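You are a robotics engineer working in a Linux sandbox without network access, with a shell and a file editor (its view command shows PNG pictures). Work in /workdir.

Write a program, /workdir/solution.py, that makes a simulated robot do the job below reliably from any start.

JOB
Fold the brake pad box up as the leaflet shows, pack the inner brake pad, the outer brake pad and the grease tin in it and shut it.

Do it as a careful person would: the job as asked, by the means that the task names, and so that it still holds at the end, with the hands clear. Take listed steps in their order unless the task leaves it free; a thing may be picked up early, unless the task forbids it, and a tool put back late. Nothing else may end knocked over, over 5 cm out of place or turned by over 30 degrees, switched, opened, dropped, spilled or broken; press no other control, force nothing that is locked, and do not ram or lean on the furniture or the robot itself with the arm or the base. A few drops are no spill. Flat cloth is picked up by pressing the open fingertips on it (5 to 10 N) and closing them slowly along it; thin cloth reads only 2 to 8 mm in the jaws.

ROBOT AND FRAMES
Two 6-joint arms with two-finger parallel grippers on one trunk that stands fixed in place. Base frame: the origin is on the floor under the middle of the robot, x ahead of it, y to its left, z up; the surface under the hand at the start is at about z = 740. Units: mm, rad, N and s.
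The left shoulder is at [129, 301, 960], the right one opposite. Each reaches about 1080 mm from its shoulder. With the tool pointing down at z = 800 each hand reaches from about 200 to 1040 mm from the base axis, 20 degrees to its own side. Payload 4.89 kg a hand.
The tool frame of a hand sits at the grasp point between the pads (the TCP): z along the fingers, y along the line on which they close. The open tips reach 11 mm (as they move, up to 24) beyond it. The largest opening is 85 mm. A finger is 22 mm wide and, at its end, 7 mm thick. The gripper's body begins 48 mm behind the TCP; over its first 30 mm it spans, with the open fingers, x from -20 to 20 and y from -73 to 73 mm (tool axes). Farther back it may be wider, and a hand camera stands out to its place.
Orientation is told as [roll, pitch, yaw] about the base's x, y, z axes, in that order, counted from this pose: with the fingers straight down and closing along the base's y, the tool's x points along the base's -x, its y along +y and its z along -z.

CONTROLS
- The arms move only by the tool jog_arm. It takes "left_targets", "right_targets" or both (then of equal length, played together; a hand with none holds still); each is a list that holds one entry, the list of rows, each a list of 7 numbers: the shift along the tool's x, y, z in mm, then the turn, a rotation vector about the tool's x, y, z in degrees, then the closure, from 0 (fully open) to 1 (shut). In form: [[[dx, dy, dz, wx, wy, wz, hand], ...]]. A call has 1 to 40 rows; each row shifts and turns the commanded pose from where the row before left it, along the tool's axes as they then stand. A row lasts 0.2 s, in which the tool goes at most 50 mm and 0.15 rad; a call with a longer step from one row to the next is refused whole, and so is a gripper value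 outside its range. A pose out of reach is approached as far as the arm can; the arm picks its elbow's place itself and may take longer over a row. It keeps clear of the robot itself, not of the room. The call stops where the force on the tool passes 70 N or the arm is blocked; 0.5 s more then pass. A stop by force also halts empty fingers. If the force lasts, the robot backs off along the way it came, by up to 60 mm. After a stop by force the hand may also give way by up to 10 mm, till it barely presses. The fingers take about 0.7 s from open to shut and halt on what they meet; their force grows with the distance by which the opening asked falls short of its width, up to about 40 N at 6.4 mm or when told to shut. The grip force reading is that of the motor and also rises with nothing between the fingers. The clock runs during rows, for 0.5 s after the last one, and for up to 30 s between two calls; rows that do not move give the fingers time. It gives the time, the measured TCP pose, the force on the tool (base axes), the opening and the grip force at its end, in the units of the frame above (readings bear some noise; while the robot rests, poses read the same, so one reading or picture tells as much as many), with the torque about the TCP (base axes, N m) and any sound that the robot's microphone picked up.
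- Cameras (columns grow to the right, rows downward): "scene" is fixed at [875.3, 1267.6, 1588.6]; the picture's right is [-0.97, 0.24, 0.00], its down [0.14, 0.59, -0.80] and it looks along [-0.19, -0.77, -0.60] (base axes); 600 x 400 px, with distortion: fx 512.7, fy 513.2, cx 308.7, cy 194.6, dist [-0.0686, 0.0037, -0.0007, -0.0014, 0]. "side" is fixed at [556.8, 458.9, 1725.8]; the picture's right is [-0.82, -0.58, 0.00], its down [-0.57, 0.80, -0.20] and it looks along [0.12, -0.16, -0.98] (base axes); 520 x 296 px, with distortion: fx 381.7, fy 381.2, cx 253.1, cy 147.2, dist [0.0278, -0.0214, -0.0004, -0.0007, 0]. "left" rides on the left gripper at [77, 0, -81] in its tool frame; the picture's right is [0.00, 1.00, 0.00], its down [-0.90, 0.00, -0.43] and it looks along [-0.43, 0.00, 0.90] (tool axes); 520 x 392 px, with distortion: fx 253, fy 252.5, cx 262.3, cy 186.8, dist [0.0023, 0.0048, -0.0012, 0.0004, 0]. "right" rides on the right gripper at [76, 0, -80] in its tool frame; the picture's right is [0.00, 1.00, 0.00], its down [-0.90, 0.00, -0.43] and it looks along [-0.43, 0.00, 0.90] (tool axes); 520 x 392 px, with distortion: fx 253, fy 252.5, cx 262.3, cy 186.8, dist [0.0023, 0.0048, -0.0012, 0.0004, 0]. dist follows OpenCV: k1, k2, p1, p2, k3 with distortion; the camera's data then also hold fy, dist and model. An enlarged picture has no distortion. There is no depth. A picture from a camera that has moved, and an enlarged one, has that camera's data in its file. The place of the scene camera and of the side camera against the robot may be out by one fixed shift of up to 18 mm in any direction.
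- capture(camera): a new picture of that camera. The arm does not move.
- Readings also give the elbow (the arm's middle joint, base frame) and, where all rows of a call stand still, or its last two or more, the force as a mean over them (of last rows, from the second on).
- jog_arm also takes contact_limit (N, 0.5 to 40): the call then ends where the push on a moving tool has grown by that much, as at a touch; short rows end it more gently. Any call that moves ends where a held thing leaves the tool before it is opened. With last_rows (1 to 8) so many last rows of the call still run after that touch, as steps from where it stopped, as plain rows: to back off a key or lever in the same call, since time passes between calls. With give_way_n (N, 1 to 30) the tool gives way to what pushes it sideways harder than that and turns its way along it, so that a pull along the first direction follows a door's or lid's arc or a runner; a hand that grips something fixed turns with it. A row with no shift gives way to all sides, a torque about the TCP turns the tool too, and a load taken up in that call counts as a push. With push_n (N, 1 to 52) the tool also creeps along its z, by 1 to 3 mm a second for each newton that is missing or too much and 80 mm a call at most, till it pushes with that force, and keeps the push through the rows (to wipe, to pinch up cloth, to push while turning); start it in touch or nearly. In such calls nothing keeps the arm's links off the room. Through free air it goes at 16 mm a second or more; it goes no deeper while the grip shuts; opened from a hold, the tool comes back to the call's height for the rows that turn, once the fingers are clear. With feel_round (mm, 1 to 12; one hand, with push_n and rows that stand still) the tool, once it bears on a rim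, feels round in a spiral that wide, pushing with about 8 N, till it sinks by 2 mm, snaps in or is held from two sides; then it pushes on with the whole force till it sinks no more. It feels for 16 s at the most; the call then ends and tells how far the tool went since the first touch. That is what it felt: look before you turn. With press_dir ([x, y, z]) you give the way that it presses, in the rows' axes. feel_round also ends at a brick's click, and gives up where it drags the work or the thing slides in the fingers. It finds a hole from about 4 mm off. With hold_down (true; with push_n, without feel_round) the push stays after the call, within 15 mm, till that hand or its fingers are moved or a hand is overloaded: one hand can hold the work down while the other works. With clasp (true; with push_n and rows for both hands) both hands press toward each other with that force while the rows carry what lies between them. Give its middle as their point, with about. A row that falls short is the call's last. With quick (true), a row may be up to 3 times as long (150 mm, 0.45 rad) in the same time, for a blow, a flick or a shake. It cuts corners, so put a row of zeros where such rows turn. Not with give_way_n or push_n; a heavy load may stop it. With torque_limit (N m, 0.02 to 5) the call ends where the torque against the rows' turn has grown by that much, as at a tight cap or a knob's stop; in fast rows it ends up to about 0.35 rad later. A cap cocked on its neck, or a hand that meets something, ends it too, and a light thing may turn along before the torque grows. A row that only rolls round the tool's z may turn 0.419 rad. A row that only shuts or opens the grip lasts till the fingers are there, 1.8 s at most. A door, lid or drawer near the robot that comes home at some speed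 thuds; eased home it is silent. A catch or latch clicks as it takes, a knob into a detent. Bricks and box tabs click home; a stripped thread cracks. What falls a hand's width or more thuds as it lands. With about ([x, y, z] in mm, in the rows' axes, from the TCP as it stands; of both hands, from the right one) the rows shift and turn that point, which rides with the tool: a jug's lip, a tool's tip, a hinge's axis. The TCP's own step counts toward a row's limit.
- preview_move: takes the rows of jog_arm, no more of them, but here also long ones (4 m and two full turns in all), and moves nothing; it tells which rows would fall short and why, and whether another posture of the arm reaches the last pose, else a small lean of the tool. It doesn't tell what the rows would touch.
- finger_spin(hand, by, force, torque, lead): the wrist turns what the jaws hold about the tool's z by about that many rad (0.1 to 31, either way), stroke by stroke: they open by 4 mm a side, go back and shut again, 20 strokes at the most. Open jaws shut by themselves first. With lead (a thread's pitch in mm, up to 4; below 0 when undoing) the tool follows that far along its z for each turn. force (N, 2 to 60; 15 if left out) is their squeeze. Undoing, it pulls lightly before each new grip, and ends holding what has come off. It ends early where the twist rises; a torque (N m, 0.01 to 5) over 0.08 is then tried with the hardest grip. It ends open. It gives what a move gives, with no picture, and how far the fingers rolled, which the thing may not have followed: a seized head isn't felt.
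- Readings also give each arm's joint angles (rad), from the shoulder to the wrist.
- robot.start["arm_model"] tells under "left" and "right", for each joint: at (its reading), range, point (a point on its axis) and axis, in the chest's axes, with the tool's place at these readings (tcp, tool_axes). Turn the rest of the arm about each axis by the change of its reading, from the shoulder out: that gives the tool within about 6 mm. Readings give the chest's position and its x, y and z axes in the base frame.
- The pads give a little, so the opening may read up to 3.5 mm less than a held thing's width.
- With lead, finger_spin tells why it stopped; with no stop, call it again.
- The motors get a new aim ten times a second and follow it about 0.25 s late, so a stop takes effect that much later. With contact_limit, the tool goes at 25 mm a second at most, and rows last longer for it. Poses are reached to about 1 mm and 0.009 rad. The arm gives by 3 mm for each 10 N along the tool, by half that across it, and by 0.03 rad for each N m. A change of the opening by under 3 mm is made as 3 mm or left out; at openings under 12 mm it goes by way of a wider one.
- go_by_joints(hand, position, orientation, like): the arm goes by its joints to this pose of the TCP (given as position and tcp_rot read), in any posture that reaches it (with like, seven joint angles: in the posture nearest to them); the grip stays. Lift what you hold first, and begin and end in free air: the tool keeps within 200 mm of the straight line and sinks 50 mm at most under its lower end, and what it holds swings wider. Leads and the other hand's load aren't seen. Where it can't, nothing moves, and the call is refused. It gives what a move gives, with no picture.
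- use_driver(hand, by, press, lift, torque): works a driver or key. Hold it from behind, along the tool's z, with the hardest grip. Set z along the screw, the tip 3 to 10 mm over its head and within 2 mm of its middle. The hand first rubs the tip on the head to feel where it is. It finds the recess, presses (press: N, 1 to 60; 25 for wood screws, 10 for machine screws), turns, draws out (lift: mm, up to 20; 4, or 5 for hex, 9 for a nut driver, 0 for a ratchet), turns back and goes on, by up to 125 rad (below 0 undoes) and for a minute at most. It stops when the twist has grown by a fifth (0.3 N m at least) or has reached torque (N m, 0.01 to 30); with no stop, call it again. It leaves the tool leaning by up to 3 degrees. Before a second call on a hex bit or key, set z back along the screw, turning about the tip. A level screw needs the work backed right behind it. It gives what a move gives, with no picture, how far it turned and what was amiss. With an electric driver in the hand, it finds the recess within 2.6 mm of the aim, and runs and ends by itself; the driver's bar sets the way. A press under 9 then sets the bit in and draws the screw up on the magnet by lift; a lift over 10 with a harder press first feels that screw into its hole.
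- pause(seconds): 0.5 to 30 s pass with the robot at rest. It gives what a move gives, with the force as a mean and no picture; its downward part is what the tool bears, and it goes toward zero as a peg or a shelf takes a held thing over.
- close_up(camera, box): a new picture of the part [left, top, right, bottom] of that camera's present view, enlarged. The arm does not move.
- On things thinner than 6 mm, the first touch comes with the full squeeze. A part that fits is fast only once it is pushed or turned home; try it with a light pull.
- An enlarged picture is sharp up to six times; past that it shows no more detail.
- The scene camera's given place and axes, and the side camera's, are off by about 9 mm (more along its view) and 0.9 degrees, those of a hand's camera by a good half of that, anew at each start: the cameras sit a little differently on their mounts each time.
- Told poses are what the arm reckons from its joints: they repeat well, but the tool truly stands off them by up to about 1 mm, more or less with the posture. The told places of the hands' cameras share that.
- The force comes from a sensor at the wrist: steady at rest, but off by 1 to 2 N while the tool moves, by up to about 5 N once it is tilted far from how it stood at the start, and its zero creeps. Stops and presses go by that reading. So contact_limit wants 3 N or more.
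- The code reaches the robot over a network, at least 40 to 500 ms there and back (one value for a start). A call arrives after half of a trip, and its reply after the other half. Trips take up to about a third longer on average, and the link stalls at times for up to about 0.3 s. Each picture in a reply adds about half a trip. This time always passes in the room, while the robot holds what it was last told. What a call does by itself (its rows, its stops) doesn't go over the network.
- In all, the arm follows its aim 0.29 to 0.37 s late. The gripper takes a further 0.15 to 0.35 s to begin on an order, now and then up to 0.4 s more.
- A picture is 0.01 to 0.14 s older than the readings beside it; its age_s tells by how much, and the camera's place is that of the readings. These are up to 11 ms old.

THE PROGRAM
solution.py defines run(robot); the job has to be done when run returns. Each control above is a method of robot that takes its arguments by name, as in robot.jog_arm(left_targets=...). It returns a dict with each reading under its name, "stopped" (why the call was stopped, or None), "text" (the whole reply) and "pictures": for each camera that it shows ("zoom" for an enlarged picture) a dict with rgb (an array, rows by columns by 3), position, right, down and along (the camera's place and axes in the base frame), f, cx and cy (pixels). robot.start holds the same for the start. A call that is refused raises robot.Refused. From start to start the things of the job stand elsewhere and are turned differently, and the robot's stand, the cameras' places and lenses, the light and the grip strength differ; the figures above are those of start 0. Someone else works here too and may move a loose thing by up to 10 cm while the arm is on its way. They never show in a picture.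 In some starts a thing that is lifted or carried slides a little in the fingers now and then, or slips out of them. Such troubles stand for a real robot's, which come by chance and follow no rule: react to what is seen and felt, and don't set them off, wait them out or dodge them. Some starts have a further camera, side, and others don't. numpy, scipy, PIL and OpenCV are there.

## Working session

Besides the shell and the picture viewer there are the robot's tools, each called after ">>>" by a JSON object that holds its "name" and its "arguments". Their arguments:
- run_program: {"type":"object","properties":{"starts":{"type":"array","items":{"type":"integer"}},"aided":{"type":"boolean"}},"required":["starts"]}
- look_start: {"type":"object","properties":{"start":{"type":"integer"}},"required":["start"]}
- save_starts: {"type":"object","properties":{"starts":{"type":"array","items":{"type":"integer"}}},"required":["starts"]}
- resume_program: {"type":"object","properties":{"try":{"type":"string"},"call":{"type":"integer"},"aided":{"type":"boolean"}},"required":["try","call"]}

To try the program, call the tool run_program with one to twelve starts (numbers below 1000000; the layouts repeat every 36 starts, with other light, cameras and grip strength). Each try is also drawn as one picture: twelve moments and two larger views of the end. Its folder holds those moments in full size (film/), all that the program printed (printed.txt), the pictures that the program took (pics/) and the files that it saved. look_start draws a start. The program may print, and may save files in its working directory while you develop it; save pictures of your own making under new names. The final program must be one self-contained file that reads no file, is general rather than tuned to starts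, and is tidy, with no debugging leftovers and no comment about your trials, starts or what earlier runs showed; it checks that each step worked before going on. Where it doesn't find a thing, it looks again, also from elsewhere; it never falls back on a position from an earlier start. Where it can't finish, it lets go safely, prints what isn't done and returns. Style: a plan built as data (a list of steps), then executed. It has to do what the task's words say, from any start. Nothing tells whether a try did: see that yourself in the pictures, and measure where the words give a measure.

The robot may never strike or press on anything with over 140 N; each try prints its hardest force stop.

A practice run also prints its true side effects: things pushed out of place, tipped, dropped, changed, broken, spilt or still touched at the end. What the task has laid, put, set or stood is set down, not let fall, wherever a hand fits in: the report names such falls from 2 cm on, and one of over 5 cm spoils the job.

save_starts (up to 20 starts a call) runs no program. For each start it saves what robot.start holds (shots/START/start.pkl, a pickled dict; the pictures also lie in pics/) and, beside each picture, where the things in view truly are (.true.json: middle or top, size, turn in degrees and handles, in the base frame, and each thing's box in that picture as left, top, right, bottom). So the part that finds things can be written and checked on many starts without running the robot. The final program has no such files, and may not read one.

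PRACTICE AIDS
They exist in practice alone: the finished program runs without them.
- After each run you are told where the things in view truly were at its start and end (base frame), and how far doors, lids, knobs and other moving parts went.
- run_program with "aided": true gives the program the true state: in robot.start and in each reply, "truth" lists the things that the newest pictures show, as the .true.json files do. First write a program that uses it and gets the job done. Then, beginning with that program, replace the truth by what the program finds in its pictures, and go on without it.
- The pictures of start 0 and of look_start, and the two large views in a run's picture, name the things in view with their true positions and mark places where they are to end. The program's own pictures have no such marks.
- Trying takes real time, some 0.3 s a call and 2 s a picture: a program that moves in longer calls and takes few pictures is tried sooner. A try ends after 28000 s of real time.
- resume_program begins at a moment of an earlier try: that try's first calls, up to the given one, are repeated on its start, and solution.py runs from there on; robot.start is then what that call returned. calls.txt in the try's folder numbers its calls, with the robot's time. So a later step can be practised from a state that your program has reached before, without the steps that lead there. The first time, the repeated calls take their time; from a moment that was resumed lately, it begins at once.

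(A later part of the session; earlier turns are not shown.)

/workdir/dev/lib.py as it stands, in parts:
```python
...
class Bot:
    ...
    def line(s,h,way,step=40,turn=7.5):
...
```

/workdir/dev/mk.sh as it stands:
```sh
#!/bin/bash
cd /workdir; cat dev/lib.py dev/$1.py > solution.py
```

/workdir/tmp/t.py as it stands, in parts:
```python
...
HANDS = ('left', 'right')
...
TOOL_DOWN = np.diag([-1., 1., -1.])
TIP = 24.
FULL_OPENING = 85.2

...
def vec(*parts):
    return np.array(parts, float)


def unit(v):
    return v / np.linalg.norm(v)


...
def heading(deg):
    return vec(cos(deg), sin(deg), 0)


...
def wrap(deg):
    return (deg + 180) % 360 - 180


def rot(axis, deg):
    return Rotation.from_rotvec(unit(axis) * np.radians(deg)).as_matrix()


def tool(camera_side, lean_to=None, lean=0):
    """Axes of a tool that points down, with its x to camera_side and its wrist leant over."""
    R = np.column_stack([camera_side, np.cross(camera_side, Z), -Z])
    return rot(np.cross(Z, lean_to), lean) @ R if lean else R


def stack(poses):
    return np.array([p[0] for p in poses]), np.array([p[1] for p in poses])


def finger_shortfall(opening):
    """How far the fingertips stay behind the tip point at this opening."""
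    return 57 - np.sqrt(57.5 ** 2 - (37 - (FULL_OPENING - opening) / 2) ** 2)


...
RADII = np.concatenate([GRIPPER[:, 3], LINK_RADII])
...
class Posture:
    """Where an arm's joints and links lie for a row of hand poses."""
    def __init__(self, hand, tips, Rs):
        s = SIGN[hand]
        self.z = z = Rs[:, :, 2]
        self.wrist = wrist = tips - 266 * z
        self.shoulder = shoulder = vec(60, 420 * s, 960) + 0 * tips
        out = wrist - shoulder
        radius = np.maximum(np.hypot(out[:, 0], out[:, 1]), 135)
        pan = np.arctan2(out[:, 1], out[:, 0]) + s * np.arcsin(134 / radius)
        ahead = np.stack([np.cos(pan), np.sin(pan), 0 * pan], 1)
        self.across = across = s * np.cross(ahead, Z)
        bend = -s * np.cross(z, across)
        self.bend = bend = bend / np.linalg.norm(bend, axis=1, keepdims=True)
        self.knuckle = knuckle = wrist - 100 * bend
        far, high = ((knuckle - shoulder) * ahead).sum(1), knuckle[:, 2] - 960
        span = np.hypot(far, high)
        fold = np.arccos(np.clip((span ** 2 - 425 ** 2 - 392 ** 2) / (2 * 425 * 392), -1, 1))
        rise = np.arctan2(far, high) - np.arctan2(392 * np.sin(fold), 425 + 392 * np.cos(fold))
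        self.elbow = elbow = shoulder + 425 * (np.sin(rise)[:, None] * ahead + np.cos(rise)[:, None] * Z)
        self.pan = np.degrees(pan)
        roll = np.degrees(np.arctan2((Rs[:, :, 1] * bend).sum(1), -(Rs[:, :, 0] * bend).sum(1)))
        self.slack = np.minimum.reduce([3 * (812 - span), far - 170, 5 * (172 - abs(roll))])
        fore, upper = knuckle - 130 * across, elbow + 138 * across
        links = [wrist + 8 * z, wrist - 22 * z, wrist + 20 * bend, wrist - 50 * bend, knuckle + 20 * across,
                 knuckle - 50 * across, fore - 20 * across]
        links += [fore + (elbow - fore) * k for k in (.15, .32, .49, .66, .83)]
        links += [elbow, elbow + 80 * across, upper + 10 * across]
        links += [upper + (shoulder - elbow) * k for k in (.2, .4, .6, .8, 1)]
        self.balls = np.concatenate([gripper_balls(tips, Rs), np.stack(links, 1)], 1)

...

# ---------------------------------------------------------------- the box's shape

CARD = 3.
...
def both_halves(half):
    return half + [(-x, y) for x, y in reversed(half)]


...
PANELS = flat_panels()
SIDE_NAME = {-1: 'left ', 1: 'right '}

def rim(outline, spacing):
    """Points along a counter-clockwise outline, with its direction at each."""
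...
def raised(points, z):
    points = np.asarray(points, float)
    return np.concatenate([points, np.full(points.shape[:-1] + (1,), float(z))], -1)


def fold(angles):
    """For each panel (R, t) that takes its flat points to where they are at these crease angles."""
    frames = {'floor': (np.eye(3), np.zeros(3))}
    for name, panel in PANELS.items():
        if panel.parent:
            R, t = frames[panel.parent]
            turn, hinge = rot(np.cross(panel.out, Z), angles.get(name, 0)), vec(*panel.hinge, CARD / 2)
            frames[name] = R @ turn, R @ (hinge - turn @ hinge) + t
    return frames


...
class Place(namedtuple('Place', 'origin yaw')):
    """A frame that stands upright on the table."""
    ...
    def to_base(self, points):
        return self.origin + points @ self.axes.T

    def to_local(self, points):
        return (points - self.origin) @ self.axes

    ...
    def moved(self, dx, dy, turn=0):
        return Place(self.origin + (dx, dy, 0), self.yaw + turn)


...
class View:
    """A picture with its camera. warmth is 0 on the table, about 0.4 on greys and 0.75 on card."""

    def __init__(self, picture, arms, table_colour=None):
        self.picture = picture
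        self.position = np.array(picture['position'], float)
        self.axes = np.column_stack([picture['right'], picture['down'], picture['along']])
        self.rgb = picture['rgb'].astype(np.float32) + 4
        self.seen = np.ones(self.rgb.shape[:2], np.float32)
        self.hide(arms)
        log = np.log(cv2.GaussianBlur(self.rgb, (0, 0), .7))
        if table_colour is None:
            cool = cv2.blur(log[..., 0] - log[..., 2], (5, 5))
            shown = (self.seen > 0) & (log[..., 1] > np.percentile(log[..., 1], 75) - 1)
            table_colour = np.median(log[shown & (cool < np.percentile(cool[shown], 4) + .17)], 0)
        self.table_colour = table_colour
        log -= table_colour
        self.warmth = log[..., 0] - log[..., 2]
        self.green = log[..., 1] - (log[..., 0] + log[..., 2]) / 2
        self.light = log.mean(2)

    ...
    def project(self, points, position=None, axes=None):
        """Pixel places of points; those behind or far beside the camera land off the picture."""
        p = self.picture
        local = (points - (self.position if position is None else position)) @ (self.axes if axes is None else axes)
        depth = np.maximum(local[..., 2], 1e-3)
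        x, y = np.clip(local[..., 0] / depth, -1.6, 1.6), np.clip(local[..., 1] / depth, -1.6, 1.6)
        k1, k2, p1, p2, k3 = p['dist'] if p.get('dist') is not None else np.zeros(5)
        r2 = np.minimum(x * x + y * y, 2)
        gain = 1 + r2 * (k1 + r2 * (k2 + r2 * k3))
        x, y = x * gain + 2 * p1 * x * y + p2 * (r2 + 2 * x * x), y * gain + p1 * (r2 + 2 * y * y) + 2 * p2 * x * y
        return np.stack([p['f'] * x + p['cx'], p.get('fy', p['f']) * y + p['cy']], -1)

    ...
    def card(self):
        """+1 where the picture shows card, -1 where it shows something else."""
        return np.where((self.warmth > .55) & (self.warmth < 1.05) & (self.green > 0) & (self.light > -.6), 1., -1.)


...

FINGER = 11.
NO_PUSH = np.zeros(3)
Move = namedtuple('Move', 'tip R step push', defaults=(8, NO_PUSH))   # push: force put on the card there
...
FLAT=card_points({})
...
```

View /workdir/tmp/a.png

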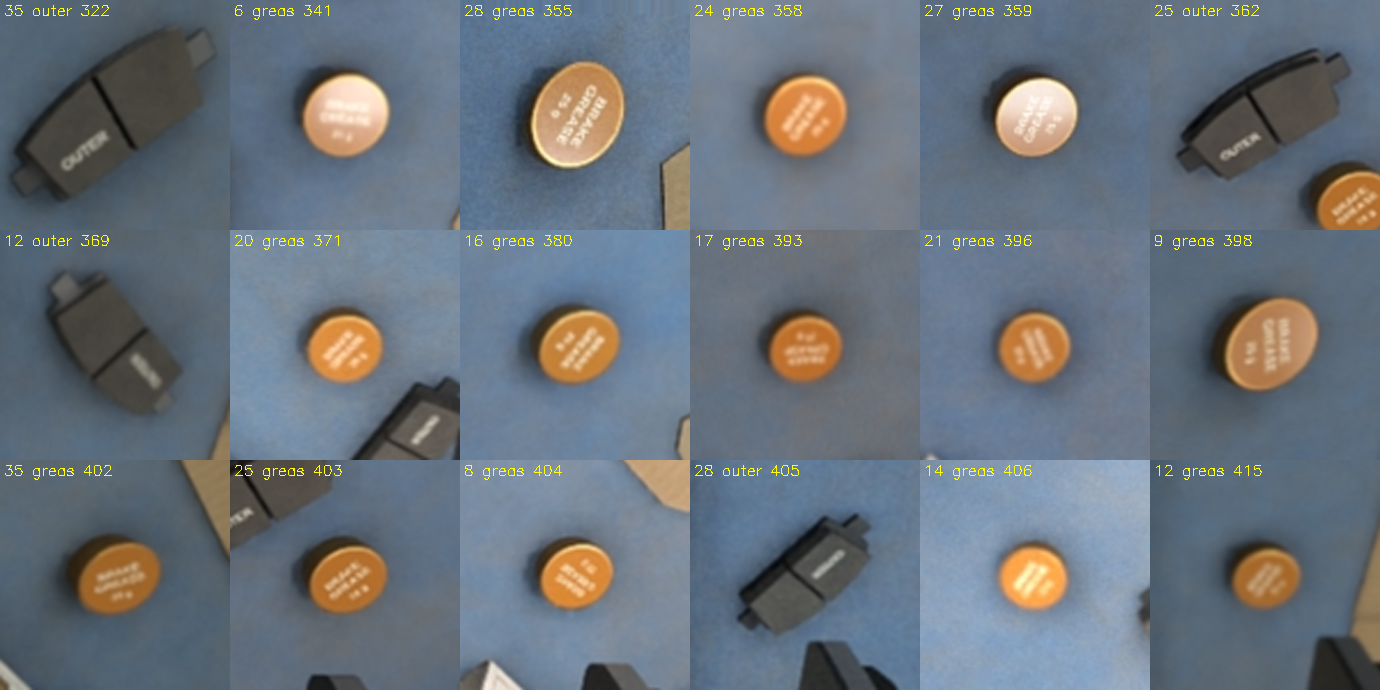

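```bash
cd /workdir; cat > tmp/v3.py <<'EOF'
import pickle,sys,time
ims=[]
for s,h in ((17,'right'),(35,'right'),(28,'right'),(12,'right'),(14,'right'),(27,'right')):
    st=pickle.load(open(f'shots/{s}/start.pkl','rb'))
    v=View(st['pictures'][h],[]); print(s,np.exp(v.table_colour).round())
    w=cv2.applyColorMap(np.clip((v.warmth+.2)/1.4*255,0,255).astype('u1'),cv2.COLORMAP_TURBO)
    ims.append(np.vstack([st['pictures'][h]['rgb'][:,:,::-1],w]))
a=np.vstack([np.hstack(ims[i*3:i*3+3]) for i in range(2)])
cv2.imwrite('tmp/a.png',cv2.resize(a,None,fx=.8,fy=.8,interpolation=cv2.INTER_AREA))
EOF
cat src/[a-c]_*.py tmp/v3.py > tmp/t.py; python tmp/t.py
```

```text
17 [106. 114. 123.]
35 [ 84.  99. 112.]
28 [ 94. 116. 140.]
12 [ 90. 104. 118.]
14 [145. 165. 187.]
27 [ 95. 113. 132.]
```

View /workdir/tmp/a.png

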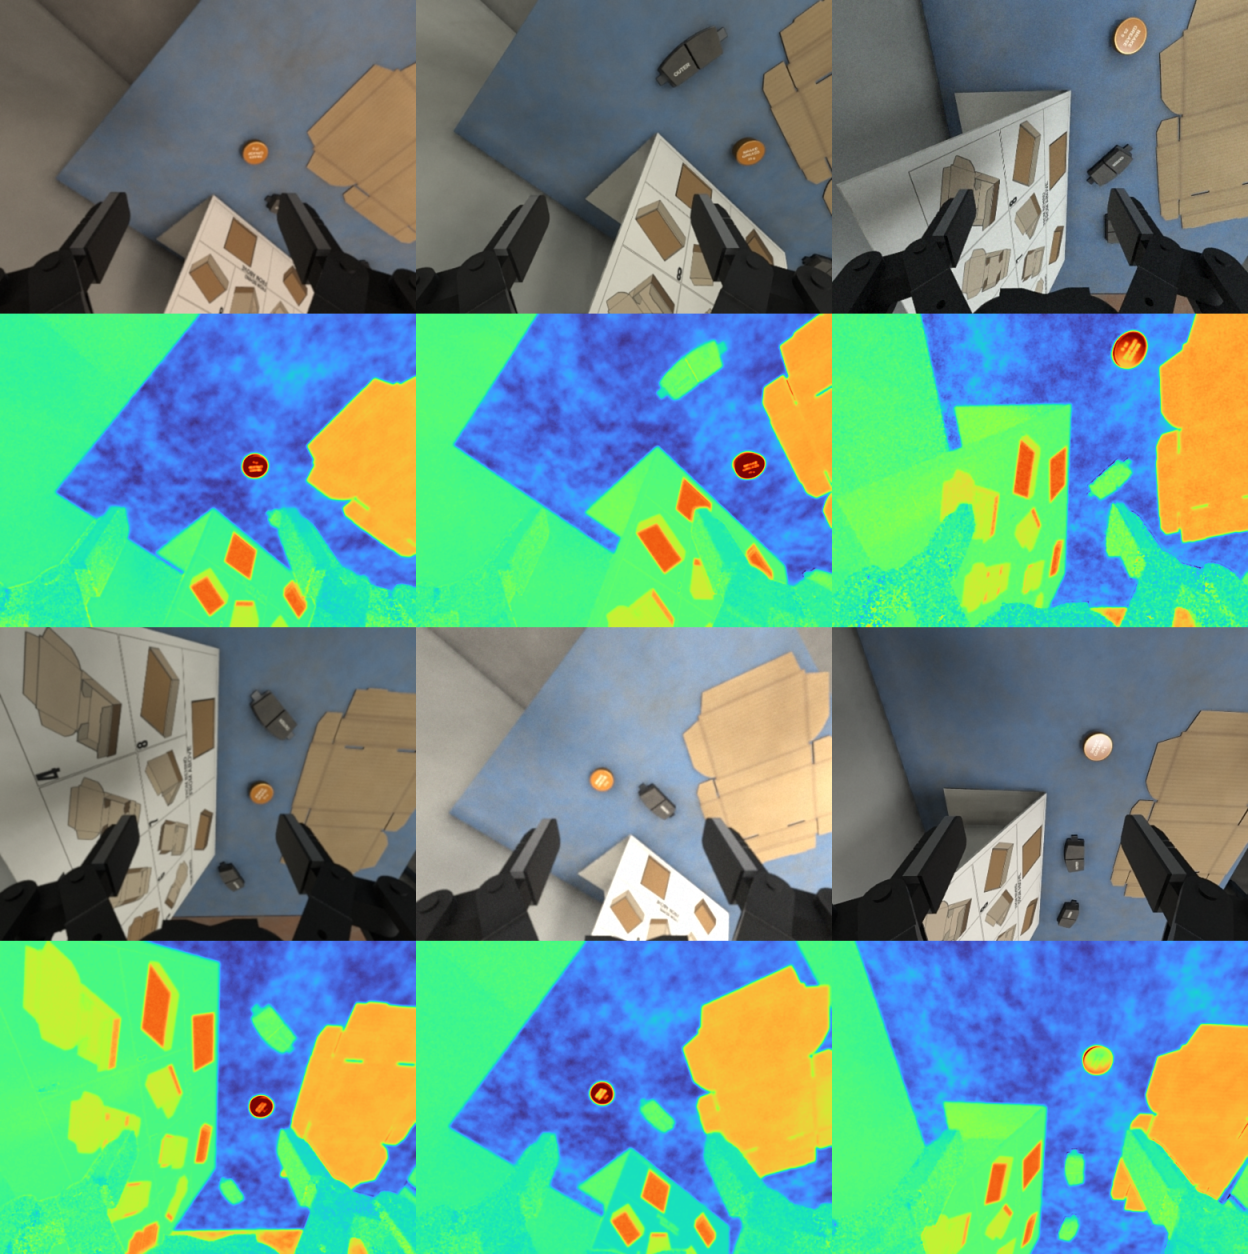

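```bash
cd /workdir
python - <<'EOF'
import re
a=open('src/a_base.py').read()
a=a.replace('''def rot(axis, deg):
    return Rotation.from_rotvec(unit(axis) * np.radians(deg)).as_matrix()
''','''def spin(turn):
    """The rotation by a vector whose length is in degrees."""
    return cv2.Rodrigues(np.radians(turn))[0]


def turn_of(R):
    return np.degrees(Rotation.from_matrix(R).as_rotvec())
''')
a=a.replace("return rot(np.cross(Z, lean_to), lean) @ R if lean else R","return spin(np.cross(Z, lean_to) * lean) @ R if lean else R")
a=a.replace("TIP = 24.\n","TABLE_Z = 740.\nTIP = 24.\nFINGER = 11.\n")
a=a.replace('''def finger_shortfall(''','''def resting_on(point, R):
    """The pose in which the lowest corner of the shut fingers touches the point."""
    return point + R[:, :2] @ (vec(FINGER, 7) * np.clip(R[2, :2] * 10, -1, 1)), R


def finger_shortfall(''')
a=a.replace('''        roll = np.degrees(''','''        self.roll = roll = np.degrees(''').replace("3 * (812 - span)","2 * (812 - span)")
open('src/a_base.py','w').write(a)
b=open('src/b_box.py').read()
b=b.replace("turn, hinge = rot(np.cross(panel.out, Z), angles.get(name, 0)), vec(*panel.hinge, CARD / 2)","turn, hinge = spin(vec(panel.out[1], -panel.out[0], 0) * angles[name]), vec(*panel.hinge, CARD / 2)")
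b=b.replace("SIDE_NAME = {","FLAT = {name: 0. for name in PANELS}\nSIDE_NAME = {")
b=b.replace("the box's shape","the shapes of the box and the things")
b+='''

class Solid:
    """A thing made of slabs (outline, underside, top); warmth is the least that its colour shows."""

    def __init__(self, slabs, spacing, warmth):
        self.warmth, self.corners, self.rims = warmth, {}, {}
        for name, (outline, low, high) in slabs.items():
            points, along = rim(outline, spacing)
            self.corners[name] = np.concatenate([raised(outline, low), raised(outline, high)])
            self.rims[name] = np.stack([raised(points, low), raised(points, high), raised(points + along, low)], 1)


def placed(parts, place, angles=None):
    """The points of each slab in the base frame; angles are those of the box's creases."""
    if angles is None:
        return [place.to_base(points) for points in parts.values()]
    return [place.to_base(parts[name] @ R.T + t) for name, (R, t) in fold(angles).items()]


THING_HEIGHT = 18.
BOX = Solid({name: (panel.outline, 0, CARD) for name, panel in PANELS.items()}, 7, .55)
PAD = Solid({'plate': (both_halves([(36, -22), (45, 0), (43, 14), (20, 21)]), 0, 6),
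             'lugs': (both_halves([(54, -7), (54, 7)]), 0, 6),
             'lining': (both_halves([(36, -21), (43, 0), (42, 13), (20, 20)]), 6, THING_HEIGHT)}, 5, .3)
TIN = Solid({'tin': ([23 * heading(t)[:2] for t in range(0, 360, 15)], 0, THING_HEIGHT)}, 6, .35)
INNER, OUTER, GREASE = 'inner brake pad', 'outer brake pad', 'grease tin'
SOLIDS = {INNER: PAD, OUTER: PAD, GREASE: TIN}
'''
open('src/b_box.py','w').write(b)
d=open('src/d_folds.py').read()
d=d.replace("FINGER = 11.\n","")
open('src/d_folds.py','w').write(d)
EOF
cat > src/c_see.py <<'EOF'


# ---------------------------------------------------------------- pictures

def sample(image, uv):
    """Image values at pixel places of any shape; 0 off the picture."""
    flat = uv.reshape(-1, 2).astype(np.float32)
    rows = np.resize(flat, (len(flat) // 1024 + 1, 1024, 2))
    values = cv2.remap(image.astype(np.float32, copy=False), rows, None, cv2.INTER_LINEAR)
    return values.ravel()[:len(flat)].reshape(uv.shape[:-1])


class Camera:
    """What is learnt about one camera: how it sits on its mount (shift, turn), and its table colour."""

    def __init__(self, shift, turn):
        self.error, self.spread = np.zeros(6), np.repeat([shift, turn], 3)
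        self.table_colour = None


class View:
    """A picture with its camera. warmth is 0 on the table, about 0.4 on greys and 0.75 on card."""

    def __init__(self, picture, camera, arms):
        self.picture, self.camera = picture, camera
        self.told_axes = np.column_stack([picture['right'], picture['down'], picture['along']])
        self.seen = np.ones(picture['rgb'].shape[:2], np.float32)
        for balls in arms:
            self.hide(balls)
        log = np.log(cv2.GaussianBlur(picture['rgb'].astype(np.float32) + 4, (0, 0), .7))
        cool = cv2.blur(log[..., 0] - log[..., 2], (5, 5))
        shown = (self.seen > 0) & (log[..., 1] > np.percentile(log[..., 1], 75) - 1)
        colour = np.median(log[shown & (cool < np.percentile(cool[shown], 4) + .17)], 0)
        if camera.table_colour is None or colour[0] - colour[2] < camera.table_colour[0] - camera.table_colour[2] + .12:
            camera.table_colour = colour
        log -= camera.table_colour
        self.warmth = log[..., 0] - log[..., 2]
        self.green = log[..., 1] - (log[..., 0] + log[..., 2]) / 2
        self.light = log.mean(2)
        self.table = (self.warmth < .22) & (self.light > -1.3)

    @property
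    def position(self):
        return self.picture['position'] + self.told_axes @ self.camera.error[:3]

    def local(self, points):
        return (points - self.position) @ (self.told_axes @ spin(self.camera.error[3:]))

    def hide(self, balls):
        for ball, local, radius in zip(balls, self.local(balls), RADII):
            if local[2] > max(60, radius + 20) and np.hypot(*local[:2]) < 1.5 * local[2]:
                size = self.picture['f'] * (radius + 4) * np.linalg.norm(local) / local[2] ** 2
                cv2.circle(self.seen, tuple(int(u) for u in self.project(ball)), int(size), 0, -1)

    def project(self, points):
        """Pixel places of points; those behind or far beside the camera land off the picture."""
        p, local = self.picture, self.local(points)
        depth = np.maximum(local[..., 2], 1e-3)
        x, y = np.clip(local[..., 0] / depth, -4, 4), np.clip(local[..., 1] / depth, -4, 4)
        k1, k2, p1, p2, k3 = p['dist'] if p.get('dist') is not None else np.zeros(5)
        r2 = np.minimum(x * x + y * y, 2)
        gain = 1 + r2 * (k1 + r2 * (k2 + r2 * k3))
        x, y = x * gain + 2 * p1 * x * y + p2 * (r2 + 2 * x * x), y * gain + p1 * (r2 + 2 * y * y) + 2 * p2 * x * y
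        return np.stack([p['f'] * x + p['cx'], p.get('fy', p['f']) * y + p['cy']], -1)

    def mask(self, slabs, grow=0):
        """The pixels that convex slabs cover, each given by its corners."""
        mask = np.zeros(self.seen.shape, np.uint8)
        for corners in slabs:
            cv2.fillConvexPoly(mask, cv2.convexHull(np.round(self.project(corners) * 8).astype(np.int32)), 1, shift=3)
        return cv2.dilate(mask, np.ones((2 * grow + 1,) * 2, np.uint8)) if grow else mask

    def evidence(self, solid):
        """+1 where the picture has the solid's colour, -1 on the table, else 0."""
        if solid is PAD:
            like = (self.warmth > .22) & (self.warmth < .62) & (self.light < -.2)
        elif solid is TIN:
            like = (self.warmth > .8) | (self.warmth > .35) & (self.light > -.2)
        else:
            like = (self.warmth > .55) & (self.warmth < 1.1) & (self.green > -.01) & (self.light > -1.2)
        return (like * 1. - self.table) * self.seen


def match_shape(layers, outlines, height, middle, half, cell, yaws, count=1, ring=30):
    """The places near middle where flat outlines best cover evidence, as (place, score up to 1).

    layers are pairs of a view and an image that is +1 on the thing and -1 around it.
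    """
    n = round((max(np.linalg.norm(outline, axis=1).max() for outline in outlines) + ring) / cell) + 1
    steps = cell * np.arange(-(half // cell) - n, half // cell + n + 1)
    grid = middle + raised(np.stack(np.meshgrid(steps, steps), -1), 0)
    found = np.clip(sum(sample(image, view.project(grid + height * Z)) for view, image in layers), -1, 1)
    brush = cv2.getStructuringElement(cv2.MORPH_ELLIPSE, (2 * round(ring / cell) + 1,) * 2)
    scores = []
    for yaw in yaws:
        shape = np.zeros((2 * n + 1,) * 2, np.uint8)
        for outline in outlines:
            corners = Place(np.zeros(3), yaw).to_base(raised(outline, 0))[:, :2] / cell + n
            cv2.fillPoly(shape, [np.round(corners * 16).astype(np.int32)], 1, shift=4)
        around = cv2.dilate(shape, brush) - shape
        template = (shape / shape.sum() - around / around.sum()).astype(np.float32) / 2
        scores.append(cv2.matchTemplate(found, template, cv2.TM_CCORR))
    which, best, matches = np.argmax(scores, 0), np.max(scores, 0), []
    for _ in range(count):
        _, score, _, (col, row) = cv2.minMaxLoc(best)
        matches.append((Place(grid[row + n, col + n], float(yaws[which[row, col]])), score))
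        cv2.circle(best, (col, row), round(42 / cell), -1, -1)
    return matches


def outline_edges(view, solid, place, angles, reach):
    """Where the solid's outline against the table lies in the view, up to reach pixels off.

    Gives which rim points were found, on which face, with their normals and pixel places,
    and how many should have been found.
    """
    uv = view.project(np.concatenate(placed(solid.rims, place, angles)))
    along = uv[:, 2] - uv[:, 0]
    normal = along[:, ::-1] * (1, -1) / (np.linalg.norm(along, axis=1, keepdims=True) + 1e-9)
    index, normal = np.tile(np.arange(len(uv)), 2), np.concatenate([normal, -normal])
    face = np.argmax((uv[index, :2] * normal[:, None]).sum(-1), 1)
    steps = np.arange(-reach - 3, reach + 3.1, .5)
    lines = uv[index, face][:, None] + steps[:, None] * normal[:, None]
    covered = sample(view.mask(placed(solid.corners, place, angles)), lines[:, (steps >= 2) & (steps <= 4)])
    keep = (covered.max(1) < .5) & (sample(view.seen, lines[:, abs(steps) <= 3]).min(1) > .99)
    keep &= np.tile(np.linalg.norm(along, axis=1) > .3 * np.median(np.linalg.norm(along, axis=1)), 2)
    index, face, normal, lines = index[keep], face[keep], normal[keep], lines[keep]
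    warmth, rows = sample(view.warmth, lines), np.arange(len(lines))
    table = sample(view.table * view.seen, lines) > .5
    due = table[:, 2 * reach + 12] | (sample(view.evidence(solid), lines[:, 2 * reach + 12]) > .5)
    drop = (warmth[:, 4:-8] - warmth[:, 8:-4]) * (warmth[:, :-12] > solid.warmth) * table[:, 12:]
    at = np.argmax(drop, 1)
    window = warmth[rows[:, None], at[:, None] + np.arange(13)]
    share = (window - window[:, -1:]) / np.maximum(window[:, :1] - window[:, -1:], .1)
    pixels = lines[rows, at] + normal * (np.clip(share, 0, 1).sum(1, keepdims=True) - .5) / 2
    found = drop[rows, at] > solid.warmth / 4
    return index[found], face[found], normal[found], pixels[found], (due | found).sum()


Sighting = namedtuple('Sighting', 'place angles share')


def fit_outline(views, solid, place, angles=None, loose=(), cameras=(), reaches=(12, 5, 3)):
    """Fit the place, the loose creases and the cameras' errors to the outline in the views."""
    spread = np.concatenate([[60, 60, 30], np.full(len(loose), 4.)] + [camera.spread / 2 for camera in cameras])
    x = np.concatenate([np.zeros(3 + len(loose))] + [camera.error for camera in cameras])

    def state(x):
        for i, camera in enumerate(cameras):
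            camera.error = x[3 + len(loose) + 6 * i:][:6]
        return place.moved(*x[:3]), angles and {**angles, **{name: angles[name] + d for name, d in zip(loose, x[3:])}}

    def misfit(x):
        points = np.concatenate(placed(solid.rims, *state(x)))
        return np.concatenate([((view.project(points[index, face]) - pixels) * normal).sum(1)
                               for view, (index, face, normal, pixels, _) in zip(views, edges)] + [x / spread])

    for reach in reaches:
        edges = [outline_edges(view, solid, *state(x), reach) for view in views]
        x = least_squares(misfit, x, loss='soft_l1', f_scale=reach / 8, x_scale=spread, ftol=1e-4, max_nfev=15).x
    close = abs(misfit(x)[:-len(x)]) < 1.5
    return Sighting(*state(x), close.sum() / max(sum(edge[-1] for edge in edges), 300 * solid.warmth ** 3 + 10))


def guess_angles(view, place, expected, loose):
    """Crease angles at which the box best covers what looks like card; unseen ones stay as expected."""
    evidence, angles = view.evidence(BOX), dict(expected)
    doubt = 1.5 * (view.picture['f'] / np.linalg.norm(view.position - place.origin)) ** 2

    def score(name, angle):
        covered = view.mask(placed(BOX.corners, place, {**angles, name: angle}))
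        return evidence[covered > 0].sum() - doubt * (abs(angle - expected[name]) + 60 * (angle != expected[name]))
    for name in loose:
        tried = range(-60 if 'ear' in name else 0, 121, 10)
        angles[name] = max([expected[name], *tried], key=lambda angle: score(name, angle))
    return angles


def sight_box(view, place, guesses, loose):
    """The box near this place, starting from each guess of its crease angles."""
    def places(angles):
        yield place
        rays = [corners - view.position for corners in placed(BOX.corners, place, angles)]
        shadows = [place.to_local(view.position + ray * (TABLE_Z + CARD - view.position[2]) / ray[:, 2:]) for ray in rays]
        outlines = [cv2.convexHull(shadow[:, :2].astype(np.float32))[:, 0] for shadow in shadows]
        yield match_shape([(view, view.evidence(BOX))], outlines, CARD, place.origin, 140, 4,
                          place.yaw + np.arange(-45, 46, 3))[0][0]
    best = Sighting(place, guesses[0], 0)
    for angles in guesses:
        for start in places(angles):
            rough = fit_outline([view], BOX, start, angles, reaches=(12, 5)).place
            found = fit_outline([view], BOX, rough, guess_angles(view, rough, angles, loose), loose, reaches=(7, 4, 3))
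            best = max(best, found, key=lambda sighting: sighting.share)
            if best.share > .85:
                return best
    return best


def find_blank(views):
    return match_shape([(view, view.evidence(BOX) - .5 * view.seen * (view.warmth < .55)) for view in views],
                       [panel.outline for panel in PANELS.values()], CARD, vec(700, 100, TABLE_Z), 560, 8,
                       range(0, 360, 4))[0]


TABLE_HALF = vec(465, 352)


def find_table(views, blank):
    layers = [(view, np.where(view.table & (view.light > -.7) | view.mask(placed(BOX.corners, blank, FLAT)), 1., -.5)
               * view.seen * (1 - view.mask(placed(BOX.corners, blank, FLAT), 2))) for view in views]
    outline = TABLE_HALF * np.array([(-1, -1), (1, -1), (1, 1), (-1, 1)])
    rough = match_shape(layers, [outline], 0, blank.origin, 400, 12, range(0, 180, 3), ring=48)[0][0]
    return match_shape(layers, [outline], 0, rough.origin, 40, 4, rough.yaw + np.arange(-3, 3.1, .5))[0]


LEAFLET_HALF, LEAFLET_HEIGHT, LEAFLET_RIDGE, LEAFLET_DEPTH = 210, 265, 134, 193
LEAFLET_CORNERS = np.array([(x, y, z) for x in (-LEAFLET_HALF, LEAFLET_HALF)
                            for y, z in ((0, 0), (LEAFLET_RIDGE, LEAFLET_HEIGHT), (LEAFLET_DEPTH, 0))], float)


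def find_leaflet(view, table):
    """The standing leaflet, a bright grey-white sheet; its frame has y from its foot to the back."""
    white = np.where((view.warmth > .2) & (view.warmth < .6), np.clip(view.light, -.2, 1), -.2)
    slope, tall = unit(vec(0, LEAFLET_RIDGE, LEAFLET_HEIGHT)), np.hypot(LEAFLET_RIDGE, LEAFLET_HEIGHT)
    points, along = rim(both_halves([(LEAFLET_HALF, 0), (LEAFLET_HALF, tall)]), 45)
    inward = along[:, ::-1] * (-1, 1)

    def scores(places, band, blur):
        image = cv2.GaussianBlur((white * view.seen).astype(np.float32), (0, 0), blur)
        weight = cv2.GaussianBlur(view.seen, (0, 0), blur)
        local = np.stack([(points + k * band * inward) @ np.array([X, slope]) for k in (1, -1)])
        uv = view.project(np.array([place.to_base(local) for place in places]))
        seen = sample(weight, uv)
        value = sample(image, uv) / np.maximum(seen, .3)
        return (np.clip(value[:, 0] - value[:, 1], -.3, .3) * (seen.min(1) > .3)).mean(1)

    places = [Place(table.to_base(vec(x, y, 0)), table.yaw + turn)
              for x, y in itertools.product(*[np.arange(-half, half, 25) for half in TABLE_HALF])
              for turn in (0, 90, 180, 270)]
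    places = [place for place in places if place.to_local(view.position)[1] < 0]
    best = places[np.argmax(scores(places, 28, 4))]
    for step, band, blur in ((10, 16, 2.5), (4, 9, 1.2)):
        places = [best.moved(i * step, j * step, k * step / 4) for i, j, k in itertools.product(range(-3, 4), repeat=3)]
        found = scores(places, band, blur)
        best = places[np.argmax(found)]
    return best, found.max()


def spot_things(view, solid, middle, half, known):
    """Rough places of pads or tins on the table; known are slabs that belong to other things."""
    evidence = view.evidence(solid) * (1 - view.mask(known, 2))
    outlines = [corners[:len(corners) // 2, :2] for corners in solid.corners.values()]
    matches = match_shape([(view, evidence)], outlines, THING_HEIGHT / 2, middle, half, 3,
                          range(0, 180, 10) if solid is PAD else [0], count=3, ring=18)
    return [place for place, score in matches if score > .58]
EOF
cat > tmp/v4.py <<'EOF'
import pickle,sys,time
sys.path.insert(0,'tmp'); from lay import L
np.set_printoptions(suppress=True,precision=1)
def pose(r,h):
    R=Rotation.from_euler('xyz',r[h+'_tcp_rot']).as_matrix()@TOOL_DOWN
    return np.array(r[h+'_position'])+TIP*R[:,2],R
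res={}
for s in range(int(sys.argv[1]),36,2):
    st=pickle.load(open(f'shots/{s}/start.pkl','rb')); T=L[s]; t0=time.time()
    arms=[Posture(h,*stack([pose(st,h)])).balls[0] for h in HANDS]
    cam=Camera(12,.9); v=View(st['pictures']['scene'],cam,arms)
    b,sc=find_blank([v]); t=T['brake pad box']; tp=Place(vec(*t['centre'][:2],740),t['yaw'])
    f=fit_outline([v],BOX,b,FLAT)
    hv=[View(st['pictures'][h],Camera(5,.5),arms) for h in HANDS]
    hs=[sight_box(w,f.place,[FLAT],()) for w in hv]; k=int(np.argmax([x.share for x in hs]))
    cam.error[:3]=v.told_axes.T@(hs[k].place.origin-f.place.origin)
    g=fit_outline([v,hv[k]],BOX,hs[k].place,FLAT,cameras=[cam])
    tb,ts=find_table([v]+hv,g.place); lf,ls=find_leaflet(v,tb)
    o=f"{s} blank {sc:.2f} {f.share:.2f} h {hs[k].share:.2f} {g.share:.2f} err {(g.place.origin[:2]-tp.origin[:2])} {wrap(g.place.yaw-t['yaw']):.1f} table {ts:.2f} {tb.origin[:2].round()} {tb.to_local(lf.origin)[:2].round()} {tb.yaw:.1f} leaf {ls:.2f}"
    if 'box leaflet' in T: l=T['box leaflet']; o+=f" {(lf.to_base(vec(0,96.5,0))[:2]-l['centre'][:2]).round()} {wrap(lf.yaw-l['yaw']):.0f}"
    known=placed(BOX.corners,g.place,FLAT)+[lf.to_base(LEAFLET_CORNERS)]
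    for sol,ns in ((PAD,(INNER,OUTER)),(TIN,(GREASE,))):
        ps=spot_things(v,sol,tb.origin,500,known); o+=' | '+str([round(min(np.linalg.norm(p.origin[:2]-T[n]['centre'][:2]) for n in ns)) for p in ps])
    print(o,round(time.time()-t0,1),flush=True); res[s]=(tuple(g.place),tuple(tb),None,tuple(lf))
pickle.dump(res,open(f'tmp/scene{sys.argv[1]}.pkl','wb'))
EOF
cat > tmp/two.sh <<'EOF'
#!/bin/bash
cd /workdir; cat src/[a-$2]_*.py tmp/$1.py > tmp/t.py; export OMP_NUM_THREADS=1; (python tmp/t.py 0 > tmp/o0.txt 2>&1 & python tmp/t.py 1 > tmp/o1.txt 2>&1; wait); grep -hv '^[0-9]' tmp/o0.txt tmp/o1.txt; grep -h '^[0-9]' tmp/o0.txt tmp/o1.txt | sort -s -n -k1,1
EOF
chmod +x tmp/two.sh; tmp/two.sh v4 c
```

```text
0 blank 0.82 0.99 h 0.76 0.92 err [ 2.7 -6.8] 0.3 table 0.49 [787. 302.] [ -19. -148.] 45.5 leaf 0.27 | [6, 6] | [17] 1.0
1 blank 0.88 1.00 h 1.00 1.00 err [ 2.  -2.3] -0.6 table 0.50 [755. 199.] [ -36. -115.] 44.5 leaf 0.24 | [2, 4] | [6] 0.8
2 blank 0.83 0.90 h 1.00 1.00 err [ 1.1 -2.6] 0.3 table 0.50 [826. 200.] [  -5. -143.] 45.0 leaf 0.26 | [6, 3] | [11] 0.8
3 blank 0.91 1.00 h 0.93 0.98 err [-1.5  6.6] -0.6 table 0.46 [896.  66.] [   6. -148.] 44.5 leaf 0.24 | [6, 7] | [8] 0.8
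4 blank 0.92 0.84 h 1.00 1.00 err [-3.3  4.1] -0.4 table 0.46 [778. 161.] [  11. -148.] 45.5 leaf 0.26 | [7, 8] | [11] 0.8
5 blank 0.89 0.83 h 0.95 0.97 err [-7.9  3.5] -0.1 table 0.48 [ 715. -291.] [   9. -145.] 0.5 leaf 0.23 [-5.  2.] -2 | [9, 9] | [4] 0.8
6 blank 0.92 1.00 h 0.95 0.98 err [7.3 3.8] 0.2 table 0.53 [ 733. -239.] [   7. -150.] 0.0 leaf 0.28 [12. -2.] -1 | [9, 6] | [3] 0.8
7 blank 0.91 1.00 h 1.00 1.00 err [ 8.5 -1.5] -0.5 table 0.44 [794. 161.] [  14. -126.] 44.5 leaf 0.18 | [12, 8, 668] | [11] 0.7
8 blank 0.76 0.75 h 1.00 1.00 err [-12.5   2.7] 0.7 table 0.45 [743. 277.] [   3. -142.] 45.5 leaf 0.24 | [15, 16] | [14] 0.8
9 blank 0.83 0.47 h 0.99 1.00 err [-2.   2.8] 0.6 table 0.37 [ 722. -231.] [ -88. -124.] 0.0 leaf 0.25 [ 9. -4.] 0 | [7, 7] | [13] 0.8
10 blank 0.93 0.97 h 0.95 0.98 err [ 1.3 -0.7] 0.8 table 0.46 [ 725. -239.] [  12. -149.] 0.5 leaf 0.26 | [4, 5] | [13] 0.9
11 blank 0.85 0.99 h 0.82 0.94 err [-1.1  2.9] 0.1 table 0.42 [749. 269.] [  13. -150.] 45.5 leaf 0.28 | [6, 6] | [3] 0.9
12 blank 0.92 0.48 h 0.98 0.99 err [ 2.7 -0.8] -0.1 table 0.52 [ 730. -238.] [   2. -159.] 0.0 leaf 0.24 [ 4. -9.] -0 | [1, 0] | [9] 0.9
13 blank 0.87 0.99 h 0.89 0.97 err [ -4.6 -10.2] -0.0 table 0.53 [ 720. -300.] [ -25. -149.] -0.5 leaf 0.26 [ -9. -19.] -2 | [11, 12] | [25] 0.8
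14 blank 0.92 0.97 h 1.00 1.00 err [ 7.8 -4.4] 0.5 table 0.50 [831. 121.] [  80. -113.] 45.5 leaf 0.15 | [9, 5] | [18] 0.7
15 blank 0.92 0.99 h 0.93 0.97 err [4.3 1.7] -0.2 table 0.50 [792. 235.] [   9. -151.] 45.0 leaf 0.27 | [3, 3] | [3] 0.8
16 blank 0.92 1.00 h 0.97 1.00 err [ 3.4 10.1] 0.3 table 0.44 [758. 214.] [  -1. -152.] 45.0 leaf 0.15 [6. 6.] -0 | [15, 13] | [15] 0.9
17 blank 0.93 0.44 h 0.98 0.99 err [ 3.7 -5.5] -0.1 table 0.49 [779. 167.] [   7. -166.] 45.5 leaf 0.27 | [4, 9] | [19] 0.7
18 blank 0.93 1.00 h 0.99 0.99 err [7.2 1.9] 0.0 table 0.53 [761. 201.] [   6. -151.] 45.5 leaf 0.27 | [4, 6] | [7] 0.9
19 blank 0.93 1.00 h 0.99 1.00 err [-6.2 -1.6] -0.2 table 0.47 [785. 161.] [ -85. -124.] 45.5 leaf 0.27 [ 2. -5.] -2 | [5, 6] | [8] 0.8
20 blank 0.88 0.70 h 1.00 1.00 err [-4.1 -0.5] 0.2 table 0.44 [749. 195.] [  13. -150.] 45.0 leaf 0.28 | [5, 5, 403] | [8] 0.9
21 blank 0.90 0.99 h 1.00 1.00 err [-5.4  3.1] -0.4 table 0.58 [744. 213.] [ -47. -151.] 45.5 leaf 0.24 [-3.  1.] 1 | [6, 9] | [13] 0.7
22 blank 0.91 0.96 h 0.98 0.99 err [ 0.5 -0.9] -0.0 table 0.47 [ 726. -297.] [  48. -145.] 0.5 leaf 0.28 [ 9. -6.] -0 | [2, 4] | [8] 0.7
23 blank 0.93 0.87 h 1.00 1.00 err [-6.3 -3.8] -0.0 table 0.43 [ 718. -297.] [  -1. -129.] 0.0 leaf 0.23 [ 1. -3.] -0 | [10, 8] | [11] 0.7
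24 blank 0.88 0.77 h 1.00 1.00 err [-1.7 -4.8] -0.1 table 0.48 [782. 158.] [  15. -152.] 45.0 leaf 0.27 [ 6. -3.] -1 | [7, 5] | [15] 0.7
25 blank 0.87 0.71 h 0.95 0.99 err [3.8 5.8] -0.2 table 0.44 [794. 170.] [  71. -125.] 45.5 leaf 0.28 | [4, 9] | [2] 0.7
26 blank 0.89 0.99 h 0.95 0.98 err [-5.  -3.8] -0.2 table 0.50 [849. 230.] [  -2. -145.] 44.5 leaf 0.21 | [5, 10, 428] | [4] 0.8
27 blank 0.89 0.69 h 0.98 0.99 err [4.2 2.3] 0.4 table 0.42 [ 731. -246.] [  93. -104.] 0.0 leaf 0.27 [ 9. -1.] 0 | [6, 4] | [6] 0.7
28 blank 0.88 0.93 h 0.66 0.89 err [  2.7 -12.8] -0.7 table 0.38 [ 728. -251.] [  97. -139.] 0.0 leaf 0.23 [ -4. -18.] -1 | [14, 13] | [17] 0.9
29 blank 0.90 0.94 h 1.00 1.00 err [-0.3 -2.5] -0.4 table 0.56 [785. 162.] [ -26. -135.] 45.5 leaf 0.14 | [4, 2] | [4] 0.7
30 blank 0.92 0.93 h 0.85 0.96 err [-7.8 -3.8] -0.0 table 0.56 [745. 272.] [   2. -158.] 44.5 leaf 0.27 | [11, 10] | [14] 1.0
31 blank 0.89 0.41 h 0.82 0.93 err [-2.4  4.4] 0.8 table 0.40 [ 723. -290.] [  -3. -145.] 0.5 leaf 0.23 [-5.  3.] 0 | [9, 4] | [6] 0.9
32 blank 0.88 0.99 h 0.99 1.00 err [ 1.  -2.6] -0.4 table 0.52 [787. 236.] [ -39. -128.] 44.5 leaf 0.25 | [4, 6] | [6] 0.8
33 blank 0.88 0.48 h 0.97 0.98 err [-3.1 -0.4] -0.4 table 0.40 [811. 197.] [  30. -149.] 44.5 leaf 0.18 | [4, 4] | [8] 1.0
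34 blank 0.92 0.99 h 0.99 1.00 err [-3.3 -2.7] -0.1 table 0.54 [789. 162.] [   6. -148.] 45.5 leaf 0.27 | [6, 5] | [13] 0.7
35 blank 0.92 0.70 h 1.00 1.00 err [ 0.2 -5.8] 0.3 table 0.42 [754. 194.] [  -5. -112.] 45.5 leaf 0.22 [ 6. -6.] -0 | [7, 1] | [6] 0.8
```

```bash
cd /workdir; cat > tmp/v5.py <<'EOF'
import pickle,sys,json
sys.path.insert(0,'tmp'); from lay import L
im=np.full((500,900,3),255,'u1'); im2=im.copy()
for s in range(36):
    st=pickle.load(open(f'shots/{s}/start.pkl','rb')); T=L[s]
    for h in ('left','right','scene'):
        v=View(st['pictures'][h],Camera(5,.5),[])
        for t in json.load(open(f'shots/{s}/pics/000_{h}.true.json'))['things']:
            c={'grease tin':(0,0,255),'brake pad box':(0,160,0),'inner brake pad':(0,0,0),'outer brake pad':(0,0,0)}.get(t['name'])
            if c is None or 'box' not in t: continue
            b=t['box']; u=np.array([(b[0]+b[2])/2,(b[1]+b[3])/2])+np.random.uniform(-.25,.25,(25,2))*[b[2]-b[0],b[3]-b[1]]
            for w,g,l in zip(sample(v.warmth,u),sample(v.green,u),sample(v.light,u)):
                cv2.circle(im,(int(100+w*400),int(250-g*1200)),1,c); cv2.circle(im2,(int(100+w*400),int(200-l*150)),1,c)
for k in np.arange(0,2,.2):
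    for i in (im,im2): cv2.line(i,(int(100+k*400),0),(int(100+k*400),500),(200,200,200)); cv2.putText(i,f'{k:.1f}',(int(100+k*400),495),0,.4,0)
for g in (-.1,-.05,0,.05,.1): cv2.line(im,(0,int(250-g*1200)),(900,int(250-g*1200)),(200,200,200)); cv2.putText(im,f'{g}',(0,int(250-g*1200)),0,.4,0)
for g in (-1,-.5,0,.5): cv2.line(im2,(0,int(200-g*150)),(900,int(200-g*150)),(200,200,200)); cv2.putText(im2,f'{g}',(0,int(200-g*150)),0,.4,0)
cv2.imwrite('tmp/a.png',np.vstack([im[80:],im2[50:]]))
EOF
cat src/[a-c]_*.py tmp/v5.py > tmp/t.py; python tmp/t.py
```

```text
(no output)
```

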